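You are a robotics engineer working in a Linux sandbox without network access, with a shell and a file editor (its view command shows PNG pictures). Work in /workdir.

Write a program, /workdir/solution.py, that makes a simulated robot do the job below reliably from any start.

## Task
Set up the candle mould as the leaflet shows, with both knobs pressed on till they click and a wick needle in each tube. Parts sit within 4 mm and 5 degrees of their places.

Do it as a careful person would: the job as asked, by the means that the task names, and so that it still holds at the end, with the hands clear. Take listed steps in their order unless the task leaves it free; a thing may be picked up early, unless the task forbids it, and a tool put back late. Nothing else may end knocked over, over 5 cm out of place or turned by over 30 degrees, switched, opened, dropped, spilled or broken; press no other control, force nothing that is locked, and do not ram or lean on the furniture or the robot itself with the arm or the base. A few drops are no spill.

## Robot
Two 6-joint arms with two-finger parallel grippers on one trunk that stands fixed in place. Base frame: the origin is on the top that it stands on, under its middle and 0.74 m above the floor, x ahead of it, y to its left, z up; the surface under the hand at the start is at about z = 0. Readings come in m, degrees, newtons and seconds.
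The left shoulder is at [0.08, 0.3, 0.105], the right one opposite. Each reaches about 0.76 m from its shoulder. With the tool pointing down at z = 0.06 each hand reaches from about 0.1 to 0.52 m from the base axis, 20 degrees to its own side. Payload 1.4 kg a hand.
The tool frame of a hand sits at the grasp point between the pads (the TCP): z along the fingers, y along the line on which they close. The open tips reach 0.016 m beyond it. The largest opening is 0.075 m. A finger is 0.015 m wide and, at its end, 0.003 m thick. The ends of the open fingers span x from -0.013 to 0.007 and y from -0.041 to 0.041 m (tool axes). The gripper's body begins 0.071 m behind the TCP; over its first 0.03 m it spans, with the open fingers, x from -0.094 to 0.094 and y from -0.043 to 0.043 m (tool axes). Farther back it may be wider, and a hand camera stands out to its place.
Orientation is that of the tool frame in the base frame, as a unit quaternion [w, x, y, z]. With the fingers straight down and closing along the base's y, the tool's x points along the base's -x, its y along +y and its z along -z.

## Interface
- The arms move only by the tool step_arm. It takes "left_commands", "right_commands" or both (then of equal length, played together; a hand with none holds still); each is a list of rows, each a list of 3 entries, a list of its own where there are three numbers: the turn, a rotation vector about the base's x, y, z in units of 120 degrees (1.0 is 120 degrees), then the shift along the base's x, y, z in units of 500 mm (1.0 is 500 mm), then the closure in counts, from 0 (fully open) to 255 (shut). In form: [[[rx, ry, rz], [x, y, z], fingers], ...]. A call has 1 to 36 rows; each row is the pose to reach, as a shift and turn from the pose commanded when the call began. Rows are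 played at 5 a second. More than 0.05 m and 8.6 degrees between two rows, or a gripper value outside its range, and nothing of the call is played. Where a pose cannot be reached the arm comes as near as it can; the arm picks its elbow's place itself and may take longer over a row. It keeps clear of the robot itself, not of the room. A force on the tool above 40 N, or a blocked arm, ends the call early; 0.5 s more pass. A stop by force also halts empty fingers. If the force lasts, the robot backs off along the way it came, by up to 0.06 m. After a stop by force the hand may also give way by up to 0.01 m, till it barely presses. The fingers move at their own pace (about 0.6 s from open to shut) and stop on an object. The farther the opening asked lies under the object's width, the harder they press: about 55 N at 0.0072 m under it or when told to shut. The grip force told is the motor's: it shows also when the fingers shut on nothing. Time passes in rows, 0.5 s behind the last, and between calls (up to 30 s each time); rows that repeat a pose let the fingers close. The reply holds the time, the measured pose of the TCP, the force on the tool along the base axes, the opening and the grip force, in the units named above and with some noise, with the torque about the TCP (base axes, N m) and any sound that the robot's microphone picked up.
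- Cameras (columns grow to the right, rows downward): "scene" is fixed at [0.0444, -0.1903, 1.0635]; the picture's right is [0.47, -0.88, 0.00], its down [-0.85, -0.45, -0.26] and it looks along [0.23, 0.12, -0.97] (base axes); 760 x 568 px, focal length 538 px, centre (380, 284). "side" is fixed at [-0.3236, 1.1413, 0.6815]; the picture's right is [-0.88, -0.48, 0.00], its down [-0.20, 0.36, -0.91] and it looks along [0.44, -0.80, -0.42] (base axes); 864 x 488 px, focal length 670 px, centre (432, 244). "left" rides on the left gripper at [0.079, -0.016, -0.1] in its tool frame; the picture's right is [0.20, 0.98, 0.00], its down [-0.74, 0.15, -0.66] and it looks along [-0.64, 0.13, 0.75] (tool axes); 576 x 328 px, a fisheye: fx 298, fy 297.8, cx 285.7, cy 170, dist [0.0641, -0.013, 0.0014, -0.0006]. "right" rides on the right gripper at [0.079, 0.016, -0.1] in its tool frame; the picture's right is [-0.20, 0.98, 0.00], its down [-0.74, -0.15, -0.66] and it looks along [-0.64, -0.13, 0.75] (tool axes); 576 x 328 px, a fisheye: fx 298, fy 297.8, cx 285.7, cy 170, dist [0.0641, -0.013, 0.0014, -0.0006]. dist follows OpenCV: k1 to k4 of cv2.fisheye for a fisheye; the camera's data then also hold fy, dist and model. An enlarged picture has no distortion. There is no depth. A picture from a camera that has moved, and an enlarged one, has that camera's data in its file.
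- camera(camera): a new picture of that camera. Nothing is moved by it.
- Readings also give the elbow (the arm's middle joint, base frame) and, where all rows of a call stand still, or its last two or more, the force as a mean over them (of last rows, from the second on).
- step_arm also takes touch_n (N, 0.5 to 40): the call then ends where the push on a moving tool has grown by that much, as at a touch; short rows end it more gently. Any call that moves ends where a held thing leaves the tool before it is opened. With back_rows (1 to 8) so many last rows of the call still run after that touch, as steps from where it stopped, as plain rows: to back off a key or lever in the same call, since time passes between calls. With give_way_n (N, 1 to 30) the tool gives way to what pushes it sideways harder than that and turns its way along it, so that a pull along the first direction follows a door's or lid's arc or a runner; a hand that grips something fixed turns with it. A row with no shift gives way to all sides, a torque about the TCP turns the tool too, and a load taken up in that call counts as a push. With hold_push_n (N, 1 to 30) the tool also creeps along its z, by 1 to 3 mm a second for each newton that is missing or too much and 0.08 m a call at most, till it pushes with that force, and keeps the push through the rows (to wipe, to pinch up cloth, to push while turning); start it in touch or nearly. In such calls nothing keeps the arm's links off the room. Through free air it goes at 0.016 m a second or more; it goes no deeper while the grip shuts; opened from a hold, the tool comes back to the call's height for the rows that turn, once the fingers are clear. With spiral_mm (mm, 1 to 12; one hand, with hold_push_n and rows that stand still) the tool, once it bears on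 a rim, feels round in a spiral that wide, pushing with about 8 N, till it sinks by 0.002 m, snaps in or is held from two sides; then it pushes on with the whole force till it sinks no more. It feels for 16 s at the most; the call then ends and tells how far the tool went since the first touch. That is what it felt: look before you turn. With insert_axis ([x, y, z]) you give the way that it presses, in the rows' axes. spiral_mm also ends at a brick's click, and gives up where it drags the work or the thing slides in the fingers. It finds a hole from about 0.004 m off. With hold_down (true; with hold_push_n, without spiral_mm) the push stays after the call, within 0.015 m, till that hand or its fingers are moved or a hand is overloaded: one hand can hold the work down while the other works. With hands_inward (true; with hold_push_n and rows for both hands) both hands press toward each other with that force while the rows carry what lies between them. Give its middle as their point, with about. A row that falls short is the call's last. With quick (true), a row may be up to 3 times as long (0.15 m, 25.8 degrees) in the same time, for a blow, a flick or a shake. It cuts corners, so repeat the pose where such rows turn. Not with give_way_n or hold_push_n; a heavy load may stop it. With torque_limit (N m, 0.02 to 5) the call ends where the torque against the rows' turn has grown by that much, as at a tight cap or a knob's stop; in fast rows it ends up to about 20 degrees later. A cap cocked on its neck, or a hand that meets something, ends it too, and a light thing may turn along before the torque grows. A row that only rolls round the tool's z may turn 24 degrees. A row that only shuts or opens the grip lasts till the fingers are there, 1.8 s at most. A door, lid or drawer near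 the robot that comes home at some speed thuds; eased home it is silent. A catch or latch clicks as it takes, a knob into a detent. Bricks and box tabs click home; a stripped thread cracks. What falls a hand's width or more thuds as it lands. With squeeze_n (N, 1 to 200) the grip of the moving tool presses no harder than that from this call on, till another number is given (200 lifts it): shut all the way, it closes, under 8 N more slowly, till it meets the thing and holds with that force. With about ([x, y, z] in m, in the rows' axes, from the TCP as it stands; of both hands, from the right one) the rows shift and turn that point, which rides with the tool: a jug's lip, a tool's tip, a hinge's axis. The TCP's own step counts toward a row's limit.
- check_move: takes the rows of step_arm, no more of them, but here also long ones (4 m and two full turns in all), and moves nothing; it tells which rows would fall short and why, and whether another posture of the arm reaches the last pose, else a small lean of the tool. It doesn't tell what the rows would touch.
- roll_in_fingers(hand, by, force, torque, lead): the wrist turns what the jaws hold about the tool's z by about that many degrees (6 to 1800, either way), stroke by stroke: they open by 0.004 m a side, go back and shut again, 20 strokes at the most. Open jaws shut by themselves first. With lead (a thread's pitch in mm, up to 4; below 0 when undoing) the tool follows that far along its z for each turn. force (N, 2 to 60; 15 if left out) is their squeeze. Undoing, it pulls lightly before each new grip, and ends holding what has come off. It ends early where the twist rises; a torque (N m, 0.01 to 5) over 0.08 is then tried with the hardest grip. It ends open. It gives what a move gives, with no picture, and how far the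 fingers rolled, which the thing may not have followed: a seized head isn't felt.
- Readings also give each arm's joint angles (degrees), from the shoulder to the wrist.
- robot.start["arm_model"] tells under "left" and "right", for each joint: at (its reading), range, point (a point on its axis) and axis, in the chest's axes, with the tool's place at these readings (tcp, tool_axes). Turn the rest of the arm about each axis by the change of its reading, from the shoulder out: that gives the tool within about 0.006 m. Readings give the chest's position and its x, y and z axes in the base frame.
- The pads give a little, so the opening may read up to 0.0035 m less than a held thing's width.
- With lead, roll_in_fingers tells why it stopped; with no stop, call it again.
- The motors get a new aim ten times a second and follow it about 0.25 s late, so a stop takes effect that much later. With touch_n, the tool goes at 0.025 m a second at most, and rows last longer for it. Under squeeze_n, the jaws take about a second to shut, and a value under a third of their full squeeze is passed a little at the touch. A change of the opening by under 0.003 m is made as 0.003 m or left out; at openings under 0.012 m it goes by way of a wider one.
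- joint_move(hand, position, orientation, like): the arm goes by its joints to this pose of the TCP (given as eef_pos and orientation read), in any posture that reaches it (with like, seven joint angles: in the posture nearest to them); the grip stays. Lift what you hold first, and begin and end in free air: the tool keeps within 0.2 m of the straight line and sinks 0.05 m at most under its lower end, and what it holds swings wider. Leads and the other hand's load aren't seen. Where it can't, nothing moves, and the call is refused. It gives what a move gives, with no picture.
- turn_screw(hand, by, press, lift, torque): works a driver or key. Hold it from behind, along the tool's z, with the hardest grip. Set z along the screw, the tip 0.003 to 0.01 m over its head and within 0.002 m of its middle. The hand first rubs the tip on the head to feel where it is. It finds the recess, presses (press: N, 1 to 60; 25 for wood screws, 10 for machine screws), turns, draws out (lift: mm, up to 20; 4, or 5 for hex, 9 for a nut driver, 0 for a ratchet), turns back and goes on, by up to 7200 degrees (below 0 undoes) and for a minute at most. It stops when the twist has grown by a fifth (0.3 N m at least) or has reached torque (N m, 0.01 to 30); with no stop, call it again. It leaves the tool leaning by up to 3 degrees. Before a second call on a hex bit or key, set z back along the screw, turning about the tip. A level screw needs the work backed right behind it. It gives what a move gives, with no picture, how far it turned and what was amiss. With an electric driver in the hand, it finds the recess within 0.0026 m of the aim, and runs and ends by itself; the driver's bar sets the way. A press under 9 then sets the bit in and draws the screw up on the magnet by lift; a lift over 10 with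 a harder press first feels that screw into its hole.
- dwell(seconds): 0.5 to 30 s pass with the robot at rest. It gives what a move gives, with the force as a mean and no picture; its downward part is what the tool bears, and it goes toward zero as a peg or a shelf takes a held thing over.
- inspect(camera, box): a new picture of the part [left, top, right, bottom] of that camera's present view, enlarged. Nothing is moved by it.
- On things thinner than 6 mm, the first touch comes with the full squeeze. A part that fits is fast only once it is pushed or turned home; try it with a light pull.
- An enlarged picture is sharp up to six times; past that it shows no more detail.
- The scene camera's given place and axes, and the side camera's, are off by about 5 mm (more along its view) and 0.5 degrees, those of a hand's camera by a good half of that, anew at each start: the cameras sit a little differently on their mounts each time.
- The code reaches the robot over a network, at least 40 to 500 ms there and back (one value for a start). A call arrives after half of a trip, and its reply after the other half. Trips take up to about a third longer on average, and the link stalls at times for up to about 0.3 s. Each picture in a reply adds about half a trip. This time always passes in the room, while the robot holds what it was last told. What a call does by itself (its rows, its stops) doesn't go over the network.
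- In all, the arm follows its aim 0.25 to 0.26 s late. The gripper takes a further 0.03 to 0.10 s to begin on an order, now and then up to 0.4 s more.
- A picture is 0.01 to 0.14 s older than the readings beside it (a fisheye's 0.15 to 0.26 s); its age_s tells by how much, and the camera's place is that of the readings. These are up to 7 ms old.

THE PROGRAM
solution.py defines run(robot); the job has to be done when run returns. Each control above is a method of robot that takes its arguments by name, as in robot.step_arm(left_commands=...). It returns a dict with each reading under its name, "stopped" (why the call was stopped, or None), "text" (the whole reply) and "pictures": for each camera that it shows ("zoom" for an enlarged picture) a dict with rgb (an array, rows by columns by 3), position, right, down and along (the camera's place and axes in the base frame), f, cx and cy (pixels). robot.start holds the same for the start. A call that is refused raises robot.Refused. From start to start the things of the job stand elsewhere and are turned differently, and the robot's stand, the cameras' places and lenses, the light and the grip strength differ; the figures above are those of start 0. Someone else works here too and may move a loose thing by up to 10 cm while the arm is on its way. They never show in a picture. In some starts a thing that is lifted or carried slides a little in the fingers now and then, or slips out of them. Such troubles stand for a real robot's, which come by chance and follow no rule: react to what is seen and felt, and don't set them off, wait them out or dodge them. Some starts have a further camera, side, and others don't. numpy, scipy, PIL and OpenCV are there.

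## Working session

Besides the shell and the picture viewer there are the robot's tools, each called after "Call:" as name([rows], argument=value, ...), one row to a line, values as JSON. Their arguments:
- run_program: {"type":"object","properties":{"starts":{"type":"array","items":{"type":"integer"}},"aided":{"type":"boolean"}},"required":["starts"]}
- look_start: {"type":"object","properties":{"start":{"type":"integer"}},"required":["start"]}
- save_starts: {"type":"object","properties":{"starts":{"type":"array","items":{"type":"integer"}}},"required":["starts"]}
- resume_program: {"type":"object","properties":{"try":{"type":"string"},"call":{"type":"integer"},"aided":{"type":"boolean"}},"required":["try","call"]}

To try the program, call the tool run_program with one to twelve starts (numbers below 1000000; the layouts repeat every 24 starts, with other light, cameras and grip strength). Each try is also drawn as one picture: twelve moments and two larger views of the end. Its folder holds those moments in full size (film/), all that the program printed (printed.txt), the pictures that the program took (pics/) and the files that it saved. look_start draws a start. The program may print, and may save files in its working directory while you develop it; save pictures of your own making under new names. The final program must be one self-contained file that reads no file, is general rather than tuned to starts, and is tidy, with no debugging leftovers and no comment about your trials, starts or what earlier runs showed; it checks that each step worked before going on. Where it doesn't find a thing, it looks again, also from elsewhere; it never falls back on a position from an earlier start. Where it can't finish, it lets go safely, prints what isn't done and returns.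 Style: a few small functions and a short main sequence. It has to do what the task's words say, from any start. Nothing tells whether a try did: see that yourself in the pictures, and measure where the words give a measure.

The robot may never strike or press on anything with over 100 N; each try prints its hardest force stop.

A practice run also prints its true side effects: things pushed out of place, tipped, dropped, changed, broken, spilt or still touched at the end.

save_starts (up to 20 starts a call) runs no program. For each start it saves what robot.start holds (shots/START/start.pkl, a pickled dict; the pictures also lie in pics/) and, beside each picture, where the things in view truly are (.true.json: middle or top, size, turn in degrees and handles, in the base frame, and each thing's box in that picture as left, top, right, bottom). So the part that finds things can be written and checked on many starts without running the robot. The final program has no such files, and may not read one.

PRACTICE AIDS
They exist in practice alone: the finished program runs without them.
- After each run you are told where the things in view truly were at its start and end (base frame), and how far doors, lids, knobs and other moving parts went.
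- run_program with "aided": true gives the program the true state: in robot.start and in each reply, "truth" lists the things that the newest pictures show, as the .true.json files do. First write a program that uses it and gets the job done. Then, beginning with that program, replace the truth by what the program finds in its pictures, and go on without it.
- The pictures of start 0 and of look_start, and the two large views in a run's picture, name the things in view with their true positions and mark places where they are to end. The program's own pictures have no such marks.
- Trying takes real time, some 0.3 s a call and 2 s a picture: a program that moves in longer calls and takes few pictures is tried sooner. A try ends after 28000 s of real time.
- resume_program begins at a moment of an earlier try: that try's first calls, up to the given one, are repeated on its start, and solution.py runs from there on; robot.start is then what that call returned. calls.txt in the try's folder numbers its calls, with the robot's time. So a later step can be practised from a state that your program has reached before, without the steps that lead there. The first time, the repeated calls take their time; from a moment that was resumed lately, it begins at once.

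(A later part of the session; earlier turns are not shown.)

```bash
cd /workdir && cat src/c_kinematics.py src/d_search.py src/e_arm.py
```

```text
# ---------------------------------------------------------------- the arms' build

SIDES = {'left': -1, 'right': 1}
JOINT_RANGE = np.array([[-148, -88, 2, -88, 2, -118], [173, 118, 175, 88, 178, 118]])
JOINT_AXES, JOINT_ZERO = (2, 1, 1, 1, 2, 0), np.array([0, 0, 90, 0, 90, 0])
LINKS = np.array([[20, 0, 0], [0, 0, 264], [245, 0, 60], [74, 0, 0], [0, 0, 0], [166.3, 0, -44]])
CARRY, PARK = np.array([0, -5, 80, 72, 90, 0]), np.array([-88, -5, 85, 60, 90, 0])


def shoulder(side):
    return np.array([60, -300 * side, 105])


def joint_signs(side):
    return np.array([side, 1, 1, 1, -side, side])


def links(side, joints, foot=np.eye(4)):
    """The poses of the six links, each at its joint, and last the pose of the tool."""
    angles = (joints - JOINT_ZERO) * joint_signs(side)
    frame, frames = foot @ pose(shoulder(side)), []
    for k, axis in enumerate(JOINT_AXES):
        frames.append(frame @ turn(axis, angles[..., k]))
        frame = frames[-1] @ pose(LINKS[k])
    return frames + [frame @ turn(1, 90)]


def joints_for(side, tool):
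    """The joint angles that give the tool's pose, and how far they keep from a stretched or folded arm."""
    last = tool @ turn(1, -90)
    wrist = apply(last, -LINKS[5]) - shoulder(side)
    yaw = np.degrees(np.arctan2(wrist[..., 1], wrist[..., 0]))
    axes = turn(2, -yaw) @ last
    pitch = (np.arctan2(-axes[..., 2, 0], axes[..., 0, 0]) + 2) % (2 * np.pi) - 2
    sway, roll = np.arcsin(np.clip(axes[..., 1, 0], -1, 1)), np.arctan2(-axes[..., 1, 2], axes[..., 1, 1])
    out = length(wrist[..., :2]) - LINKS[0, 0] - LINKS[3, 0] * np.cos(pitch)
    up = wrist[..., 2] + LINKS[3, 0] * np.sin(pitch)
    upper, fore = length(LINKS[1:3])
    bend = np.arccos(np.clip((out ** 2 + up ** 2 - upper ** 2 - fore ** 2) / (2 * upper * fore), -1, 1))
    lean = np.arctan2(out, up) - np.arctan2(fore * np.sin(bend), upper + fore * np.cos(bend))
    elbow = bend - np.arctan2(LINKS[2, 0], LINKS[2, 2])
    joints = np.degrees(np.stack([np.radians(yaw), lean, elbow, pitch - lean - elbow, sway, roll], -1))
    joints = joints * joint_signs(side) + JOINT_ZERO
    return joints, np.minimum(length(wrist[..., :2]) / 4, np.degrees(bend)) - 20


def joint_margin(joints):
    return (np.minimum(joints - JOINT_RANGE[0], JOINT_RANGE[1] - joints) - [0, 0, 0, 0, 12, 0]).min(-1)


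def camera_place(side):
    return np.array([79, 16 * side, -100])


def hand_shape(side):
    """The gripper behind the fingers, with its camera, in the tool's axes."""
    return (box(-32, 0, -96, -72, 52, 50, UNKNOWN) + box(-80, 0, -122, -96, 15, 17, UNKNOWN)
            + lathe([(-166, 31), (-96, 31)], UNKNOWN, -44, 0))


def hand_balls(side, gap):
    camera = [(x, 16 * side * (x + 15) / 100, -126 + (x + 15) / 8, 7) for x in range(-5, 70, 12)]
    body = [(x, y, -84, 15) for x in (-68, -42, -16, 8) for y in (-37, -12, 12, 37)]
    wrist = [(-44, 0, z, 32) for z in (-110, -135)] + [(-80, 0, -108, 19), (88, 16 * side, -113, 21)]
    return np.vstack([Thing('fingers', np.eye(4), finger_shape(gap, UNKNOWN)).balls(), camera, body, wrist])


LINK_BALLS = [(1, np.array([(0, 0, z, 46) for z in (130, 195, 264)])),
              (2, np.array([(x, 0, 60, 42) for x in (20, 75, 130, 185, 245)])),
              (3, np.array([(20, 0, 10, 42), (74, 0, 25, 38), (74, 0, -15, 34), (30, 0, 45, 30)]))]


def stand_things():
    """The robot's fixed parts: the camera pole and the feet of the arms."""
    pole = lathe([(0, 52), (100, 52)], UNKNOWN) + loft([(100, 0, 0, 28, 28), (640, -108, 0, 30, 30)], UNKNOWN)
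    feet = [row for y in (-300, 300) for row in box(60, y, 0, 6, 38, 102, UNKNOWN)
            + lathe([(6, 52), (135, 52)], UNKNOWN, 62, y)]
    return [Thing('pole', np.eye(4), pole), Thing('feet', np.eye(4), feet)]


# the room round the arms' feet into which the robot does not let a hand go
KEEP_OUT = Thing('feet', np.eye(4), [row for y in (-300, 300) for row in box(60, y, 0, 40, 53, 117, UNKNOWN)
                                     + lathe([(0, 62), (145, 62)], UNKNOWN, 62, y)])


def arm_things(side, frames, gap):
    """An arm as things that hide what is behind them and are in the way."""
    upright = turn(1, 90)
    return [Thing('arm', frames[1], box(0, 0, -35, 300, 42, 50, UNKNOWN)),
            Thing('arm', frames[2], box(125, 0, 0, 95, 155, 44, UNKNOWN)),
            Thing('arm', frames[3] @ upright, box(-12, 0, -35, 110, 55, 42, UNKNOWN)),
            Thing('arm', frames[6], hand_shape(side) + finger_shape(gap, UNKNOWN)
                  + box(45, 12 * side, -135, -95, 62, 20, UNKNOWN))]


def clearance(things, frames, balls, beyond=30, table=0):
    """For each frame, the least distance of its balls from the things and from a table of that height."""
    points = apply(frames, balls[:, :3])
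    least = (points[..., 2] - balls[:, 3]).min(-1) - table
    for thing in things:
        least = np.minimum(least, (thing.distance(points, beyond + balls[:, 3].max()) - balls[:, 3]).min(-1))
    return least


def arm_clearance(frames, things, balls, beyond=30, table=0):
    """For each posture, the least distance of the arm and the tool's balls from the things and the upper arm."""
    own = apply(inverse(frames[1]) @ frames[6], balls[:, :3])
    least = (length(own - np.clip(own[..., 2:], 0, LINKS[1, 2]) * Z) - balls[:, 3] - 40).min(-1)
    for link, spots in LINK_BALLS:
        least = np.minimum(least, clearance(things, frames[link], spots, beyond, table))
    return np.minimum(least, clearance(things + [KEEP_OUT], frames[6], balls, beyond, table))


def steps_between(side, start, end, most=30):
    """Postures from one to the other, such that the tool goes at most so many mm and 7 degrees a step."""
    tool = links(side, np.linspace(start, end, 13))[6]
    spin = Rotation.from_matrix(tool[1:, :3, :3] @ tool[:-1, :3, :3].transpose(0, 2, 1)).magnitude()
    pace = max(length(np.diff(tool[:, :3, 3], axis=0)).max() / most, np.degrees(spin.max()) / 7)
    return np.linspace(start, end, int(12 * pace) + 2)[1:]


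def route(arm, start, goal, things, balls, room=25):
    """Postures that lead from start to goal and keep clear of the things, or None."""
    random, side = np.random.default_rng(0), arm.side
    ends = arm_clearance(arm.links(np.array([start, goal])), things, balls)
    known = {}

    def free(one, other):
        key = (*one, *other)
        if key not in known:
            path = steps_between(side, one, other, 20)
            tool = links(side, np.vstack([path, start, goal]))[6][:, :3, 3]
            needed = np.minimum(room, (ends - 2 + 0.15 * length(tool[:-2, None] - tool[-2:])).min(1))
            known[key] = (arm_clearance(arm.links(path), things, balls) >= needed).all()
        return known[key]

    def raised(joints):
        share = random.uniform(0, 1, (40, 1)) * [0, 1, 1, 1, 0, 0]
        tries = joints + share * (CARRY - joints) + random.normal(size=(40, 6)) * [8, 12, 14, 12, 6, 6]
        return [joints] + list(tries[(joint_margin(tries) > 3) & (tries[:, 2] > 40)])

    options = [[start, one, other, goal] for one in raised(start) for other in raised(goal)]
    for corners in sorted(options, key=lambda way: length(np.diff(way, axis=0) * [1, 1, 1, 0.6, 0.5, 0.3]).sum()):
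        legs = [(one, other) for one, other in zip(corners, corners[1:]) if (one != other).any()]
        if all(free(*leg) for leg in legs[:1] + legs[:0:-1]):
            return np.vstack([start] + [steps_between(side, *leg) for leg in legs])
    return None


# ---------------------------------------------------------------- finding things in a picture

LYING, UPRIGHT, UPENDED = turn(1, 90), np.eye(4), turn(1, 180)
# for each kind of thing: the colour that it is sought by, and the ways in which it can rest
LOOKS = {'fixtures': (WOOD, [UPRIGHT]), 'leaflet': (WHITE, [UPRIGHT]), 'plate': (PALE, [UPRIGHT]),
         'knob': (BLACK, [UPRIGHT, LYING, UPENDED]),
         'thick tube': (STEEL, [LYING, UPRIGHT, UPENDED]), 'slim tube': (STEEL, [LYING, UPRIGHT, UPENDED]),
         'red needle': (RED, [turn(1, 80)]), 'blue needle': (BLUE, [turn(1, 82)])}
PASSES_FOR = [(STEEL, WHITE, 1), (STEEL, BLACK, 0.5), (PALE, WOOD, 0.8), (PALE, CORK, 1), (WOOD, CORK, 1),
              (BORE, BLACK, 1), (BORE, HOLE, 1), (BORE, GREEN, 0.7), (HOLE, BLACK, 0.8)]
YAWS = {'leaflet': range(-42, 43, 6), 'plate': range(0, 180, 6)}
SKY = np.array([300, 0, 1e5])


def on_table(name, stance):
    """The thing in that stance on the bare table, with its middle over the origin."""
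    thing = Thing(name, stance)
    return thing.at(shift(*-thing.middle[:2], -thing.outline(SKY, 3)[0][:, 2].min()) @ stance)


def rested(thing, pivot, eye, supports):
    """The thing, tilted about the pivot and moved along the line of sight till it lies lowest on the supports."""
    offsets = np.arange(-160, 161, 2)
    grid = np.stack(np.meshgrid(offsets, offsets, [0], indexing='ij'), -1).reshape(-1, 3) + pivot * [1, 1, 0]
    sky = pivot * [1, 1, 0] + 2e4 * Z
    rays = unit(grid - sky)
    heights = (sky[2] + cast(supports, sky, rays)[0] * rays[:, 2]).reshape(len(offsets), -1)
    heights = cv2.erode(heights.astype(np.float32), np.ones((3, 3)))
    skin = thing.outline(sky, 5)[0] - pivot
    level = along(thing.frame[:3, 1] if thing.name == 'plate' else thing.axis, pivot)[:3, 1]
    tilts = np.arange(-24, 25, 1.5) if 'needle' not in thing.name else np.arange(-30, 70, 1.5)
    turns = [pitch * level + roll * np.cross(level, Z) for pitch in tilts
             for roll in (tilts if thing.name == 'plate' else [0])]
    spins = pose((0, 0, 0), Rotation.from_rotvec(turns, degrees=True).as_matrix())
    points, sight, lift = apply(spins, skin), (pivot - eye) / (pivot - eye)[2], np.zeros(len(spins))
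    for _ in range(2):
        cells = np.clip((points[..., :2] + lift[:, None, None] * sight[:2] + 161) // 2, 0, 160).astype(int)
        lift = (heights[cells[..., 0], cells[..., 1]] - points[..., 2] - pivot[2]).max(1)
    best = np.argmin(lift + apply(spins, thing.middle - pivot)[:, 2])
    return thing.at(pose(pivot + lift[best] * sight) @ spins[best] @ pose(-pivot) @ thing.frame)


def local_table(tones, bare, blur):
    """The table's own tone at each pixel, with its sheen and part of its shadows."""
    overall = np.median(tones[bare if bare.sum() > 200 else bare | True], 0)
    table, bare = overall + 0 * tones, bare & (tones[..., 0] < overall[0] + 0.4)
    for _ in range(3):
        weight = (bare * np.exp(-0.5 * (((tones - table) / (2 * TONES[TABLE, 3:])) ** 2).sum(-1)))[..., None]
        sums = cv2.GaussianBlur(np.concatenate([(tones - overall) * weight, weight], -1), (0, 0), blur)
        table = overall + sums[..., :3] / (sums[..., 3:] + 0.03)
    return (table - (table - overall) * [0.5, 0, 0]).astype(np.float32)


class Search:
    """Looks for things in a view, in which the known things are already accounted for."""

    def __init__(self, view, known):
        self.view, self.known = view, list(known)
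        self.pixels = np.stack(np.meshgrid(*(np.arange(0.5, size - 1, 2) for size in view.size)), -1)
        self.coarse = self.pixels[::2, ::2] + 1
        rays = view.rays(self.coarse.reshape(-1, 2))
        near, colour, _, _ = cast(self.known, view.eye, rays)
        bare = ((colour == TABLE) & self.on_bench(view.eye + rays * near[:, None])).reshape(self.coarse.shape[:2])
        tones = sample(cv2.GaussianBlur(view.tone, (0, 0), 0.9), self.pixels) @ TONE_MIX
        table = local_table(tones[::2, ::2], bare, 8 * view.f / np.median(near))
        tones -= cv2.resize(table, tones.shape[1::-1])
        odds = np.stack([(1 + (((tones - tone[:3]) / tone[3:]) ** 2).sum(-1) / 8) ** -5.5 / tone[3:].prod()
                         for tone in TONES[:UNKNOWN]], -1)
        self.likeness = odds / odds.max(-1, keepdims=True)
        for colour, other, share in PASSES_FOR:
            self.likeness[..., colour] = np.maximum(self.likeness[..., colour], share * self.likeness[..., other])
        self.open = np.ones(tones.shape[:2], np.float32)
        self.account(self.known)

    def on_bench(self, points):
        """Which points lie in front of the robot and, once the base is known, round about it."""
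        middle = next((thing.middle for thing in self.known if thing.name == 'base'), None)
        return (points[:, 0] > -20) & (length(points) < 850 if middle is None else length(points - middle) < 590)

    def account(self, things):
        """Closes the pixels that these things explain or hide."""
        _, colour, _, which = cast(things, self.view.eye, self.view.rays(self.coarse.reshape(-1, 2)))
        colour[np.isin(which, [k for k, thing in enumerate(things) if thing.name == 'leaflet'])] = UNKNOWN
        for kind in set(colour) - {TABLE}:
            mask = cv2.dilate((colour == kind).astype(np.float32).reshape(self.coarse.shape[:2]), np.ones((3, 3)))
            self.open *= 1 - cv2.resize(mask, self.open.shape[::-1]) * (kind == UNKNOWN or self.likeness[..., kind])

    def add(self, thing):
        self.known.append(thing)
        self.account([thing])

    def pattern(self, thing):
        """Points on the thing and just beside it, with their colours and their weights for or against it."""
        corners = self.view.project(thing.outline(self.view.eye, 20)[0])
        low, high = corners.min(0), corners.max(0)
        step = np.sqrt((high - low).prod()) / 18
        pixels = np.stack(np.meshgrid(*(np.arange(a - 2 * step, b + 2 * step, step) for a, b in zip(low, high))), -1)
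        rays = self.view.rays(pixels.reshape(-1, 2))
        near, colour, _ = thing.hit(self.view.eye, rays)
        spread = cv2.erode(near.reshape(pixels.shape[:2]), np.ones((5, 5))).ravel()
        on, beside = (near < 1e5) & (colour != UNKNOWN), (near > 1e5) & (spread < 1e5)
        points = self.view.eye + rays * np.where(on, near, spread)[:, None]
        weights = on / max(on.sum(), 1) - 0.7 * beside / max(beside.sum(), 1)
        return points[on | beside], np.where(on, colour, LOOKS[thing.name][0])[on | beside], weights[on | beside]

    def match(self, points, colours, only_open=True):
        """How well the picture at the points (..., points, 3) passes for these colours."""
        pixels = self.view.project(points)
        column, row = np.moveaxis(np.clip(pixels // 2, 0, self.view.size // 2 - 1).astype(int), -1, 0)
        values = self.likeness[row, column, colours] * self.view.shows(pixels, 0)
        return values * self.open[row, column] if only_open else values

    def seeds(self, model):
        """The middle of the model's coloured spot, and places on the table where the picture shows such a spot."""
        view, colour = self.view, LOOKS[model.name][0]
        spot = Thing(model.name, model.frame, model.shape[model.colour == colour])
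        girth = np.median(spot.most - spot.least)
        width = girth * view.f / view.eye[2] / 2
        soft, wide = (cv2.blur(self.likeness[..., colour] * self.open, (int(size) | 1,) * 2)
                      for size in (width / 2, 4 * width))
        _, blobs, boxes, _ = cv2.connectedComponentsWithStats((soft > 0.2).astype(np.uint8))
        small = length(boxes[:, 2:4]) < width * max(2.5 * length(spot.most - spot.least) / girth, 10)
        rays = view.rays(self.pixels[(soft - wide > 0.22) & small[blobs]])
        places = view.eye + rays * ((spot.middle[2] - view.eye[2]) / np.minimum(rays[:, 2], -1e-3))[:, None]
        return spot.middle, np.random.default_rng(0).permutation(places[self.on_bench(places)])[:900, :2]

    def guesses(self, name, stance, count):
        """The likeliest poses of such a thing in that stance on the table, each with its coloured spot."""
        random, model = np.random.default_rng(0), on_table(name, stance)
        spot, seeds = self.seeds(model)
        if not len(seeds):
            return []
        model, options = model.at(shift(*-spot[:2]) @ model.frame), []

        def scores(frames, like):
            points, colours, weights = self.pattern(model.at(like @ model.frame))
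            return self.match(apply(frames @ inverse(like), points), colours) @ weights

        for yaw in [0] if model.round.all() and abs(stance[2, 2]) == 1 else YAWS.get(name, range(0, 360, 12)):
            marks = scores(shift(*seeds.T) @ turn(2, yaw), shift(*np.median(seeds, 0)) @ turn(2, yaw))
            options += [(marks[k], *seeds[k], yaw) for k in np.argsort(-marks)[:200]]
        options, found = np.array(sorted(options, reverse=True))[:, 1:], []
        size = max(length((model.most - model.least)[:2]), 60)
        while len(options) and len(found) < count:
            place = options[0]
            options = options[(length(options[:, :2] - place[:2]) > min(size / 3, 30))
                              | (abs((options[:, 2] - place[2] + 180) % 360 - 180) > 40)]
            for spread in (1, 0.6, 0.3):
                tries = place + random.normal(size=(200, 3)) * [size / 20, size / 20, 5] * spread
                marks = scores(shift(*tries.T[:2]) @ turn(2, tries[:, 2]), shift(*place[:2]) @ turn(2, place[2]))
                place = tries[np.argsort(-marks)[:6]].mean(0)
            if marks.max() < 0.15:
                break
            found.append((model.at(shift(*place[:2]) @ turn(2, place[2]) @ model.frame), np.r_[place[:2], spot[2]]))
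        return found

    def in_sight(self, thing):
        """The points of the thing's pattern that nothing hides, their colours, and their share of the whole."""
        points, colours, weights = self.pattern(thing)
        away = points - self.view.eye
        shown = (weights > 0) & self.view.shows(self.view.project(points))
        shown &= cast(self.known, self.view.eye, unit(away))[0] > length(away) - 3
        return points[shown], colours[shown], weights[shown].sum()

    def check(self, thing, room, trials=600):
        """The thing fitted within the freedom room, and how surely the view shows it there (0 to 1)."""
        fit = Fit(self.view, [thing], self.known, room, thing.middle, 1.4 * thing.spacing, trials)
        thing = thing.at(fit.motion @ thing.frame)
        points, colours, share = self.in_sight(thing)
        if len(points) < 5:
            return thing, 0
        colouring = self.match(points, colours, False).mean()
        return thing, fit.quality * min(1, 0.2 + 1.3 * colouring) * min(1, 0.4 + 1.5 * share)

    def find(self, name, supports, misses=()):
        """The best fit of one more such thing on the table, and how sure it is; less so where one was missed."""
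        results = [(None, 0)]
        for rank, stance in enumerate(LOOKS[name][1]):
            for thing, spot in self.guesses(name, stance, 3 if rank or name in ('fixtures', 'leaflet') else 10):
                if name in ('fixtures', 'leaflet'):
                    thing = self.check(thing, freedom([12, 12, 0], [0, 0, 3]), 3000)[0]
                    results.append(self.check(thing, freedom([3, 3, 5 if name == 'fixtures' else 0], [0, 0, 0.7])))
                    continue
                for room in (freedom([3, 3, 0], [0, 0, 6]), freedom([1.5, 1.5, 0.3], [1, 1, 2])):
                    spot = apply(inverse(thing.frame), spot)
                    if abs(thing.axis[2]) < 0.999 or name == 'plate':
                        thing = rested(thing, apply(thing.frame, spot), self.view.eye, supports)
                    thing, sure = self.check(thing, room)
                    spot = apply(thing.frame, spot)
                solids = [other for other in self.known if other.name in SHAPES]
                sunk = -clearance(solids, thing.frame, thing.balls(), table=-1e3)
                missed = sum(miss.name == name and length(miss.middle - thing.middle) < 15 for miss in misses)
                results.append((thing, sure - 0.05 * rank - 0.1 * missed - np.clip(0.05 * (sunk - 5), 0, 0.5)))
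        return max(results, key=lambda result: result[1])


# ---------------------------------------------------------------- moving an arm

# how far an arm may differ from its readings: for each joint its zero, its sag under the hand, its backlash and
# its play from move to move (degrees); then the poses of the arm's foot and of the hand's camera (mm, radians)
ARM_ERRORS = np.array([[0.3, 0.5, 0.5, 2.5, 1.2, 3], [0, 0.1, 0.1, 0.3, 0.3, 0.3], [0.12, 0.05, 0.05, 0.12, 0.12, 0.12],
                       [0.08, 0.05, 0.05, 0.07, 0.07, 0.07], [14, 10, 3, 0.006, 0.022, 0.012],
                       [3, 3, 3, 0.0045, 0.0045, 0.0045]])
WIDEST = 75


class Trouble(Exception):
    """A step did not work."""


class Arm:
    """One arm. Postures are joint readings; poses are where the links truly are, as far as that is known."""

    def __init__(self, robot, name, belief):
        self.robot, self.name, self.side, self.belief = robot, name, SIDES[name], belief
        self.block = belief.block(ARM_ERRORS.size)
        self.joints, self.lead, self.drag, self.opening = np.zeros(6), np.zeros(6), 0, WIDEST
        self.read(robot.start)
        self.aim, self.failures = self.joints, []

    def read(self, reply):
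        place, (w, *xyz) = reply[self.name + '_eef_pos'], reply[self.name + '_orientation']
        joints = joints_for(self.side, pose(1000 * np.array(place), Rotation.from_quat([*xyz, w]).as_matrix()))[0]
        self.belief.forget(np.arange(18, 24) + self.block.start, np.exp(-abs(joints - self.joints) / 3))
        self.joints, self.gap = joints, 1000 * reply[self.name + '_finger_gap']
        self.force, self.reply = np.array(reply[self.name + '_force']), reply

    def errors(self, states=None):
        values = (self.belief.mean if states is None else states)[..., self.block]
        return np.moveaxis(values.reshape(*values.shape[:-1], 6, 6) * ARM_ERRORS, -2, 0)

    def bend(self, joints, errors):
        """By how much the joints truly stand beyond these readings."""
        frames = links(self.side, joints)
        weight = apply(frames[6], [-30, 0, -105])
        lever = np.stack([np.cross(frame[..., :3, axis], frame[..., :3, 3] - weight)[..., 2]
                          for frame, axis in zip(frames, JOINT_AXES)], -1) * joint_signs(self.side)
        load = np.tanh(lever / 5) + self.drag * np.eye(6)[0]
        return errors[0] + errors[1] * lever / 100 + errors[2] * load + errors[3]

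    def foot(self, errors):
        return twisted(np.eye(4), errors[4], shoulder(self.side))

    def links(self, joints, states=None):
        errors = self.errors(states)
        return links(self.side, joints + self.bend(joints, errors), self.foot(errors))

    def solve(self, tool):
        """The postures that truly give these poses, and how many degrees they keep from any limit."""
        errors = self.errors()
        true, margin = joints_for(self.side, inverse(self.foot(errors)) @ tool)
        joints = true - self.bend(true - errors[0], errors)
        return joints, np.minimum(margin, joint_margin(joints))

    def tool(self, states=None):
        return self.links(self.joints, states)[6]

    def things(self):
        return arm_things(self.side, self.links(self.joints), self.gap)

    def picture(self, box=(75, 0, 500, 270)):
        """A view from the hand's camera, and the function that gives that camera's true pose."""
        self.read(self.robot.dwell(seconds=0.5))
        view = View(self.robot.inspect(camera=self.name, box=list(box))['pictures']['zoom'])
        mount = inverse(links(self.side, self.joints)[6]) @ view.frame
        return view, lambda states: self.tool(states) @ twisted(mount, self.errors(states)[5], mount[:3, 3])

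    def command(self, aims):
        """Sends these postures as the motors' aims."""
        aims = np.clip(aims, *JOINT_RANGE)
        aims = np.vstack([steps_between(self.side, *pair, 35) for pair in zip([self.aim, *aims], aims)])
        fingers = int(round(255 * (1 - self.opening / WIDEST)))
        for rows in np.array_split(aims, len(aims) // 24 + 1):
            twists = twist_between(links(self.side, self.aim)[6], links(self.side, rows)[6])
            self.read(self.robot.step_arm(**{self.name + '_commands': [
                [(twist[3:] / np.radians(120)).tolist(), (twist[:3] / 500).tolist(), fingers] for twist in twists]}))
            self.aim = self.joints if self.reply['stopped'] else rows[-1]
            if self.reply['stopped']:
                raise Trouble(f'the {self.name} arm was stopped: {self.reply["stopped"]}')

    def follow(self, path, gain=0.7):
        """Goes through these postures, and learns how far the aims have to lead the soft joints."""
        for change in np.diff(np.r_[self.joints[0], path[:, 0]]):
            self.drag = np.clip(self.drag + np.sign(change) * (change / 0.15) ** 2, -1, 1)
        self.command(path + self.lead)
        lead = self.lead + gain * (path[-1] - self.joints)
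        self.lead = np.clip(lead, -2.5, 2.5)
        self.aim = self.aim + self.lead - lead

    def reach(self, tool, gain=0.7):
        joints, margin = self.solve(tool)
        if margin < -4:
            raise Trouble('a pose is out of reach')
        self.follow(steps_between(self.side, self.aim - self.lead, joints, 15), gain)

    def glide(self, goal, step=12, gain=0.7, strain=35):
        """Moves the tool in a straight line, so many mm a call, and tells whether it got there.

        It eases off where it is held back till its aim is strain mm ahead of it, or till it pushes hard.
        """
        start, lead, wound = self.tool(), self.lead, 0
        twist = twist_between(start, goal)
        count, way = int(max(length(twist[:3]) / step, np.degrees(length(twist[3:])) / 4)) + 1, unit(twist[:3])
        for share in np.arange(1, count + 12) / count:
            tool = twisted(start, min(share, 1) * twist, start[:3, 3])
            self.reach(tool, gain)
            behind = (tool - self.tool())[:3, 3] @ way
            if behind + wound > strain or (behind > 2 and -self.force @ way > 22):
                break
            if share >= 1 and (behind < 3 or not gain):
                return behind < 3
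            lead, wound = (self.lead, 0) if behind < 2 else (lead, wound + gain * behind)
        self.lead = lead
        self.reach(self.tool(), 0)
        return False

    def miss(self, goal, points=np.zeros((1, 3))):
        """How far these points, which ride with the tool, are from their goal; height counts less."""
        return length((apply(self.tool(), points) - apply(goal, points)) * [1, 1, 0.4]).max()

    def settle(self, goal, within, tries, points=np.zeros((1, 3))):
        """Corrects the tool's pose in free air till the points are so near to their places."""
        for _ in range(tries):
            if self.miss(goal, points) > within:
                self.reach(goal, 0.5)

    def set_fingers(self, opening):
        self.opening = np.clip(opening, 0, WIDEST)
        self.command(np.array([self.aim] * 2))
```

```bash
cd /workdir && cat src/f_world.py src/g_plan.py
```

```text
# ---------------------------------------------------------------- keeping track of the parts

# the leaflet's steps in their order: the kind of part and its place on the base (y, z)
STEPS = [('plate', 0, POST_TOP)] + [(name, sign * y, z) for name, y, z in (
    ('knob', PEG_Y, PLATE_TOP), ('thick tube', THICK_Y, TUBE_FOOT), ('slim tube', SLIM_Y, TUBE_FOOT),
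    ('red needle', THICK_Y, TUBE_FOOT + 33), ('blue needle', SLIM_Y, TUBE_FOOT + 33)) for sign in (1, -1)]
# the heights over its place at which each kind of part is lined up, just before it enters a hole
GATES = {'plate': [30], 'knob': [18], 'thick tube': [82, 58], 'slim tube': [82, 58],
         'red needle': [90, 14], 'blue needle': [90, 14]}
KIT = ['plate'] + 2 * ['thick tube'] + 2 * ['knob'] + 2 * ['slim tube'] + 2 * ['red needle'] + 2 * ['blue needle']
NESTS = {'slim tube': SLIM_NESTS, 'blue needle': NEEDLE_NESTS}


class Part:
    """A loose thing. Its pose is uncertain, or unknown; while it is held, it is kept in the tool's axes."""

    def __init__(self, name, belief):
        self.name, self.model, self.belief = name, Thing(name, np.eye(4)), belief
        self.block, self.slot, self.hand, self.known = belief.block(6), None, None, False

    def expect(self, frame, place, degrees, hand=None):
        """Starts anew from this pose, which may be off by so many mm and degrees."""
        self.belief.forget(self.block)
        self.known, self.hand, self.rest, self.room = True, hand, frame, freedom(place, degrees)
        self.pivot = apply(frame, GRIPS[self.name].spots[0])

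    def own_frame(self, states=None):
        mix = (self.belief.mean if states is None else states)[..., self.block]
        return twisted(self.rest, mix @ self.room, self.pivot)

    def frame(self, states=None):
        return self.hand.tool(states) @ self.own_frame(states) if self.hand else self.own_frame(states)

    def thing(self):
        return self.model.at(self.frame())

    def offset(self, other):
        """By how many mm and degrees the part is off the other's pose, turns that make no difference aside."""
        own = self.thing()
        axes = [2, 1] if self.name == 'plate' else [2]
        agreement = (own.frame[:3, axes] * other.frame[:3, axes]).sum(0)
        return length(own.middle - other.middle), np.degrees(np.arccos(min(agreement[0], *abs(agreement), 1)))


class World:
    """The arms, the fixed things and the parts. Poses are reckoned from where the fixtures were first seen."""

    def __init__(self, robot):
        self.robot, self.belief = robot, Belief()
        self.arms = [Arm(robot, name, self.belief) for name in SIDES]
        self.parts = [Part(name, self.belief) for name in KIT]
        self.scene_block = self.belief.block(6)
        self.origin, self.fixtures, self.slots, self.leaflet, self.stand = None, [], [], [], stand_things()
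        self.misses = []

    def load(self, arm):
        return next((part for part in self.parts if part.hand is arm), None)

    def loose(self):
        return [part for part in self.parts if not part.slot and not part.hand]

    def open_slots(self):
        return [slot for slot in self.slots if all(part.slot is not slot for part in self.parts)]

    def things(self, *without):
        """All known things but the given parts and arms."""
        return (self.fixtures + self.leaflet + self.stand
                + [part.thing() for part in self.parts if part.known and part not in without]
                + [thing for arm in self.arms if arm not in without for thing in arm.things()])

    def scene_picture(self, box=None):
        """A view from the scene camera, and the function that gives that camera's true pose."""
        if box is None:
            rows, columns = (size // 2 for size in self.robot.start['pictures']['scene']['rgb'].shape[:2])
            tiles = [[self.robot.inspect(camera='scene', box=[x, y, x + columns, y + rows])['pictures']['zoom']
                      for x in (0, columns)] for y in (0, rows)]
            view = View(dict(tiles[0][0], rgb=np.vstack([np.hstack([tile['rgb'] for tile in row]) for row in tiles])))
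        else:
            view = View(self.robot.inspect(camera='scene', box=box)['pictures']['zoom'])
        given = view.frame
        return view, lambda states: twisted(given, states[..., self.scene_block] @ freedom(7, 0.4), given[:3, 3])

    def scene_close_up(self, points):
        whole = View(self.robot.start['pictures']['scene'])
        pixels = whole.project(points)
        half = min((np.ptp(pixels, axis=0) / whole.size).max() / 2 + 0.04, 0.5) * whole.size
        middle = np.clip((pixels.min(0) + pixels.max(0)) / 2, half, whole.size - half)
        return self.scene_picture(np.r_[middle - half, middle + half].astype(int).tolist())

    def see_fixtures(self, view, cameras, trials=2000):
        """Learns where the camera is from the fixtures and from the parts that are already in their places."""
        placed = [part for part in self.parts if part.slot]
        shapes = [SHAPES['fixtures']]
        for part in placed:
            _, y, z = (inverse(self.origin) @ part.slot.frame)[:3, 3]
            shapes.append(part.model.shape + ([z, 0, y, 0, 0] * 2 + [0, 0]))
        return self.belief.observe(view, cameras, lambda states: self.origin, np.vstack(shapes),
                                   lambda: self.things(*placed)[len(FIXTURES):], 0.45, trials=trials)

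    def see_fingers(self, arm, view, cameras):
        hand = hand_shape(arm.side) + finger_shape(arm.gap, UNKNOWN, FINGER[:3])
        return self.belief.observe(view, cameras, arm.tool, finger_shape(arm.gap, STEEL, FINGER[2:]),
                                   lambda: [Thing('hand', arm.tool(), hand)], 0.4, freedom(0.8, 0.3))

    def see_part(self, part, view, cameras):
        return self.belief.observe(view, cameras, part.frame, part.model.shape, lambda: self.things(part))

    def confirm(self, arm, part, again=False):
        """Finds the pose of a resting part with the hand's camera, unless the part is hidden from it."""
        view, cameras = arm.picture()
        self.see_fixtures(view, cameras)
        shown, whole = (len(Edges(view, [part.thing()], others, 3).points) for others in (self.things(part), []))
        if shown < 0.35 * whole or (again and self.see_part(part, view, cameras)):
            return
        for scale in (1, 3):
            part.expect(part.frame(), [3 * scale, 3 * scale, 2 * scale], 3 * scale)
            if self.see_part(part, view, cameras):
                return
        self.misses.append(part.thing())
        part.known = False
        self.seek(part, Search(view, self.things()), cameras)
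        raise Trouble(f'the {part.name} is not where it was')

    def check_load(self, part):
        """Finds how the part lies in the fingers, also after it has slid or swung in them."""
        arm = part.hand
        view, cameras = arm.picture()
        self.see_fixtures(view, cameras)
        part.expect(part.own_frame(), [2, 0.7, 2], [1.5, 3, 1.5], arm)
        if self.see_part(part, view, cameras):
            return
        tool = arm.tool()
        frames = tool @ turn(1, np.arange(-90, 91, 15)) @ part.own_frame()
        fits = [Fit(view, [part.model.at(frame)], self.things(part), freedom([8, 0.5, 8], [1, 6, 1], tool[:3, :3]),
                    tool[:3, 3], part.model.spacing) for frame in frames]
        best = np.argmax([fit.quality * min(fit.seen, 100) for fit in fits])
        before = part.own_frame()
        part.expect(inverse(tool) @ fits[best].motion @ frames[best], [2, 0.7, 2], [1.5, 3, 1.5], arm)
        if not self.see_part(part, view, cameras):
            part.expect(before, [2, 0.7, 2], [1.5, 3, 1.5], arm)
            raise Trouble(f'the {part.name} is not seen in the hand')

    def find_fixtures(self, view):
        found, sure = Search(view, self.things()).find('fixtures', [])
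        if sure > 0.45:
            self.origin = shift(*found.frame[:2, 3]) @ pose((0, 0, 0), found.frame[:3, :3])
            self.fixtures = [Thing(name, self.origin) for name in FIXTURES]
            self.slots = [Thing(name, self.origin @ shift(0, y, z)) for name, y, z in STEPS]

    def survey(self, view, cameras):
        """Looks over a view: drops the parts that have left their places, and seeks all that is not known."""
        if not self.fixtures:
            self.find_fixtures(view)
        if not self.fixtures:
            return
        self.see_fixtures(view, cameras)
        loose = sorted(self.loose(), key=lambda part: KIT.index(part.name))
        search = Search(view, self.things(*loose))
        if not self.leaflet:
            found, sure = search.find('leaflet', [])
            if sure > 0.35:
                self.leaflet = [found]
                search.add(found)
        for part in loose:
            if part.known and search.in_sight(part.thing())[2] > 0.7:
                part.known = search.check(part.thing(), freedom(2, 2))[1] > 0.3
            if part.known:
                search.add(part.thing())
        for part in loose:
            if not part.known:
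                self.seek(part, search, cameras)

    def seek(self, part, search, cameras):
        nests = [Thing(part.name, self.origin @ shift(*spot, NEST_FLOOR)) for spot in NESTS.get(part.name, [])]
        options = [search.check(thing, freedom([1.5, 1.5, 0], [2, 2, 0])) for thing in nests
                   if all(length(thing.middle - other.middle) > 10 for other in search.known)]
        found, sure = max(options, key=lambda option: option[1], default=(None, 0))
        if sure < 0.4:
            found, sure = search.find(part.name, [thing for thing in search.known if thing.name in SHAPES], self.misses)
        if sure > (0.4 if nests else 0.5):
            part.expect(found.frame, [3, 3, 1], [1.5, 1.5, 3])
            self.see_part(part, search.view, cameras)
            search.add(part.thing())


# ---------------------------------------------------------------- choosing how to hold a part

class Grips:
    """The ways to hold a kind of part: poses of the tool in its axes, each with a cost.

    The fingers close across the width at one of the spots, lean by up to tilt degrees from the part's axis
    (best by under lean), and reach by one of the depths beyond the spot.
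    """

    def __init__(self, name, width, spots, tilt, lean, depths):
        self.width, self.spots = width, np.array(spots, float)
        ways = [(spot, angle, depth) for spot in self.spots for angle in range(-tilt, tilt + 1, 10) for depth in depths]
        across = turn(2, 90 if name == 'plate' else 0)
        tools = np.array([pose(spot) @ across @ turn(1, angle) @ turn(0, 180) @ shift(2, 0, depth - 16)
                          for spot, angle, depth in ways])
        costs = np.array([(length(spot - self.spots[0]) / 70) ** 2 + min(angle ** 2 / lean ** 2, 4) + 3 / depth
                          for spot, angle, depth in ways])
        clear = clearance([Thing(name, np.eye(4))], tools, hand_balls(0, width + 8), table=-1e3) > 2.3
        self.tools, self.costs = tools[clear], costs[clear]
        self.spins = turn(2, np.arange(0, 360, 180 if name == 'plate' else 15))


TUBE_SPOTS = [(0, 0, z) for z in (102, 109, 80, 55)]
PLATE_SPOTS = [(0, y, 7) for y in (0, -22, 22, -45, 45, -68, 68, -90, 90)]
GRIPS = {'plate': Grips('plate', 48, PLATE_SPOTS, 60, 45, (1.5, 4, 8)),
         'knob': Grips('knob', 25.8, [(0, 0, 21)], 180, 35, (5, 8, 12)),
         'thick tube': Grips('thick tube', 31, TUBE_SPOTS, 130, 80, (8, 12)),
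         'slim tube': Grips('slim tube', 24, TUBE_SPOTS, 130, 80, (8, 12)),
         'red needle': Grips('red needle', 14.8, [(0, 0, 101)], 110, 80, (2.5, 5, 8)),
         'blue needle': Grips('blue needle', 14.8, [(0, 0, 101)], 110, 80, (2.5, 5, 8))}
LIFT, DEAR, TOO_DEAR = 55, 7, 25


def shortfall(value, wanted, scale):
    return (np.maximum(wanted - value, 0) / scale) ** 2


def way_up(thing, things):
    """How far the thing has to rise to come free, and whether something lies over it."""
    heights = np.arange(0, 125, 5)
    room = clearance(things, shift(z=heights) @ thing.frame, thing.balls(), table=-1e3)
    rise = max(LIFT, heights[np.argmax(room > 8)])
    return rise, room[0] > -8 and room[heights <= rise].min() < min(room[0], 0) - 4


class Holds:
    """For each arm and grip, the cheapest pose in which the hand holds the thing and can lift it free.

    wanted marks the pairs of arm and grip that are worth working out; with held, that grip is the only one.
    """

    def __init__(self, arms, thing, things, wanted=True, held=None):
        self.arms, self.thing, self.things, grips = arms, thing, things, GRIPS[thing.name]
        self.grips, self.grip_costs = (grips.tools, grips.costs) if held is None else (held[None], np.zeros(1))
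        self.rise, covered = way_up(thing, things)
        frame = thing.frame if thing.name == 'plate' else along(thing.axis, thing.frame[:3, 3])
        tools = frame @ grips.spins @ self.grips[:, None]
        costs = np.full((len(arms), *tools.shape[:2]), np.inf)
        level = (abs(tools[..., 2, 1]) < 0.55) & (tools[..., 2, 2] < 0.1) & (not covered)
        for arm, cost, fit in zip(arms, costs, np.broadcast_to(np.asarray(wanted)[..., None] & level, costs.shape)):
            cost[fit] = self.rate(arm, tools[fit])
        self.costs, self.tools = costs.min(-1), tools[np.arange(len(tools)), costs.argmin(-1)]
        self.usable, self.cheapest = self.costs < TOO_DEAR, (self.costs + self.grip_costs).min()

    def rate(self, arm, tools):
        """What speaks against each pose: too little room, joints near their limits, a slant, a blocked view,
        and nearness to a pose that has failed."""
        joints, margin = arm.solve(shift(z=np.linspace(0, self.rise, 4))[:, None] @ tools)
        margin, costs = margin.min(0), np.full(len(tools), np.inf)
        reached = margin > 2
        tools, balls = tools[reached], hand_balls(arm.side, GRIPS[self.thing.name].width + 10)
        room = arm_clearance(arm.links(joints[:, reached]), self.things, balls, 12, -4).min(0)
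        sight = np.linspace(tools[:, :3, 3], apply(tools, camera_place(arm.side)) + 40 * Z, 12)[2:]
        view = clearance(self.things, pose(sight), np.zeros((1, 4)), 10, -1e3).min(0)
        costs[reached] = (shortfall(room, 10, 3) + shortfall(margin[reached], 12, 5) + (tools[:, 2, 1] / 0.3) ** 2
                          + np.minimum(shortfall(view, 9, 5), 5))
        for failure in arm.failures:
            costs[reached] += 6 * np.exp(-((twist_between(failure, tools) / [25, 25, 25, 0.4, 0.4, 0.4]) ** 2).sum(-1))
        return costs


class Move:
    """The cheapest way to take a thing in one of the first holds and to set it down in one of the second."""

    def __init__(self, take, put):
        costs = take.grip_costs + take.costs + put.costs
        best = np.unravel_index(costs.argmin(), costs.shape)
        self.cost, self.arm, self.grip = costs[best], take.arms[best[0]], take.grips[best[1]]
        self.start, self.tool, self.rise, self.target = take.thing, take.tools[best], take.rise, put.thing


def free_spots(name, things, count=60):
    """The thing at places on the table that have room all round them."""
    random = np.random.default_rng(len(things))
    stances = [on_table(name, stance) for stance in LOOKS[name][1][:2 if name == 'knob' else 1]]
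    places = random.uniform([150, -380, 0], [450, 380, 360], (30 * count, 3))
    spots = [stances[k % len(stances)] for k in range(len(places))]
    frames = shift(*places.T[:2]) @ turn(2, places[:, 2]) @ np.array([spot.frame for spot in spots])
    room = clearance(things, frames, stances[0].balls(), 60, -1e3)
    return [stances[0].at(frames[k]) for k in np.argsort(-np.minimum(room, 45), kind='stable')[:count] if room[k] > 15]


def detour(take, put, things):
    """The first of two moves that bring a thing to its goal by way of the table, with the cost of both."""
    options = []
    for spot in free_spots(take.thing.name, things):
        between = Holds(take.arms, spot, things, take.usable | put.usable)
        options.append(Move(take, between))
        options[-1].cost += Move(between, put).cost
        if options[-1].cost < take.cheapest + put.cheapest + 4:
            break
    return min(options, key=lambda move: move.cost, default=None)
```

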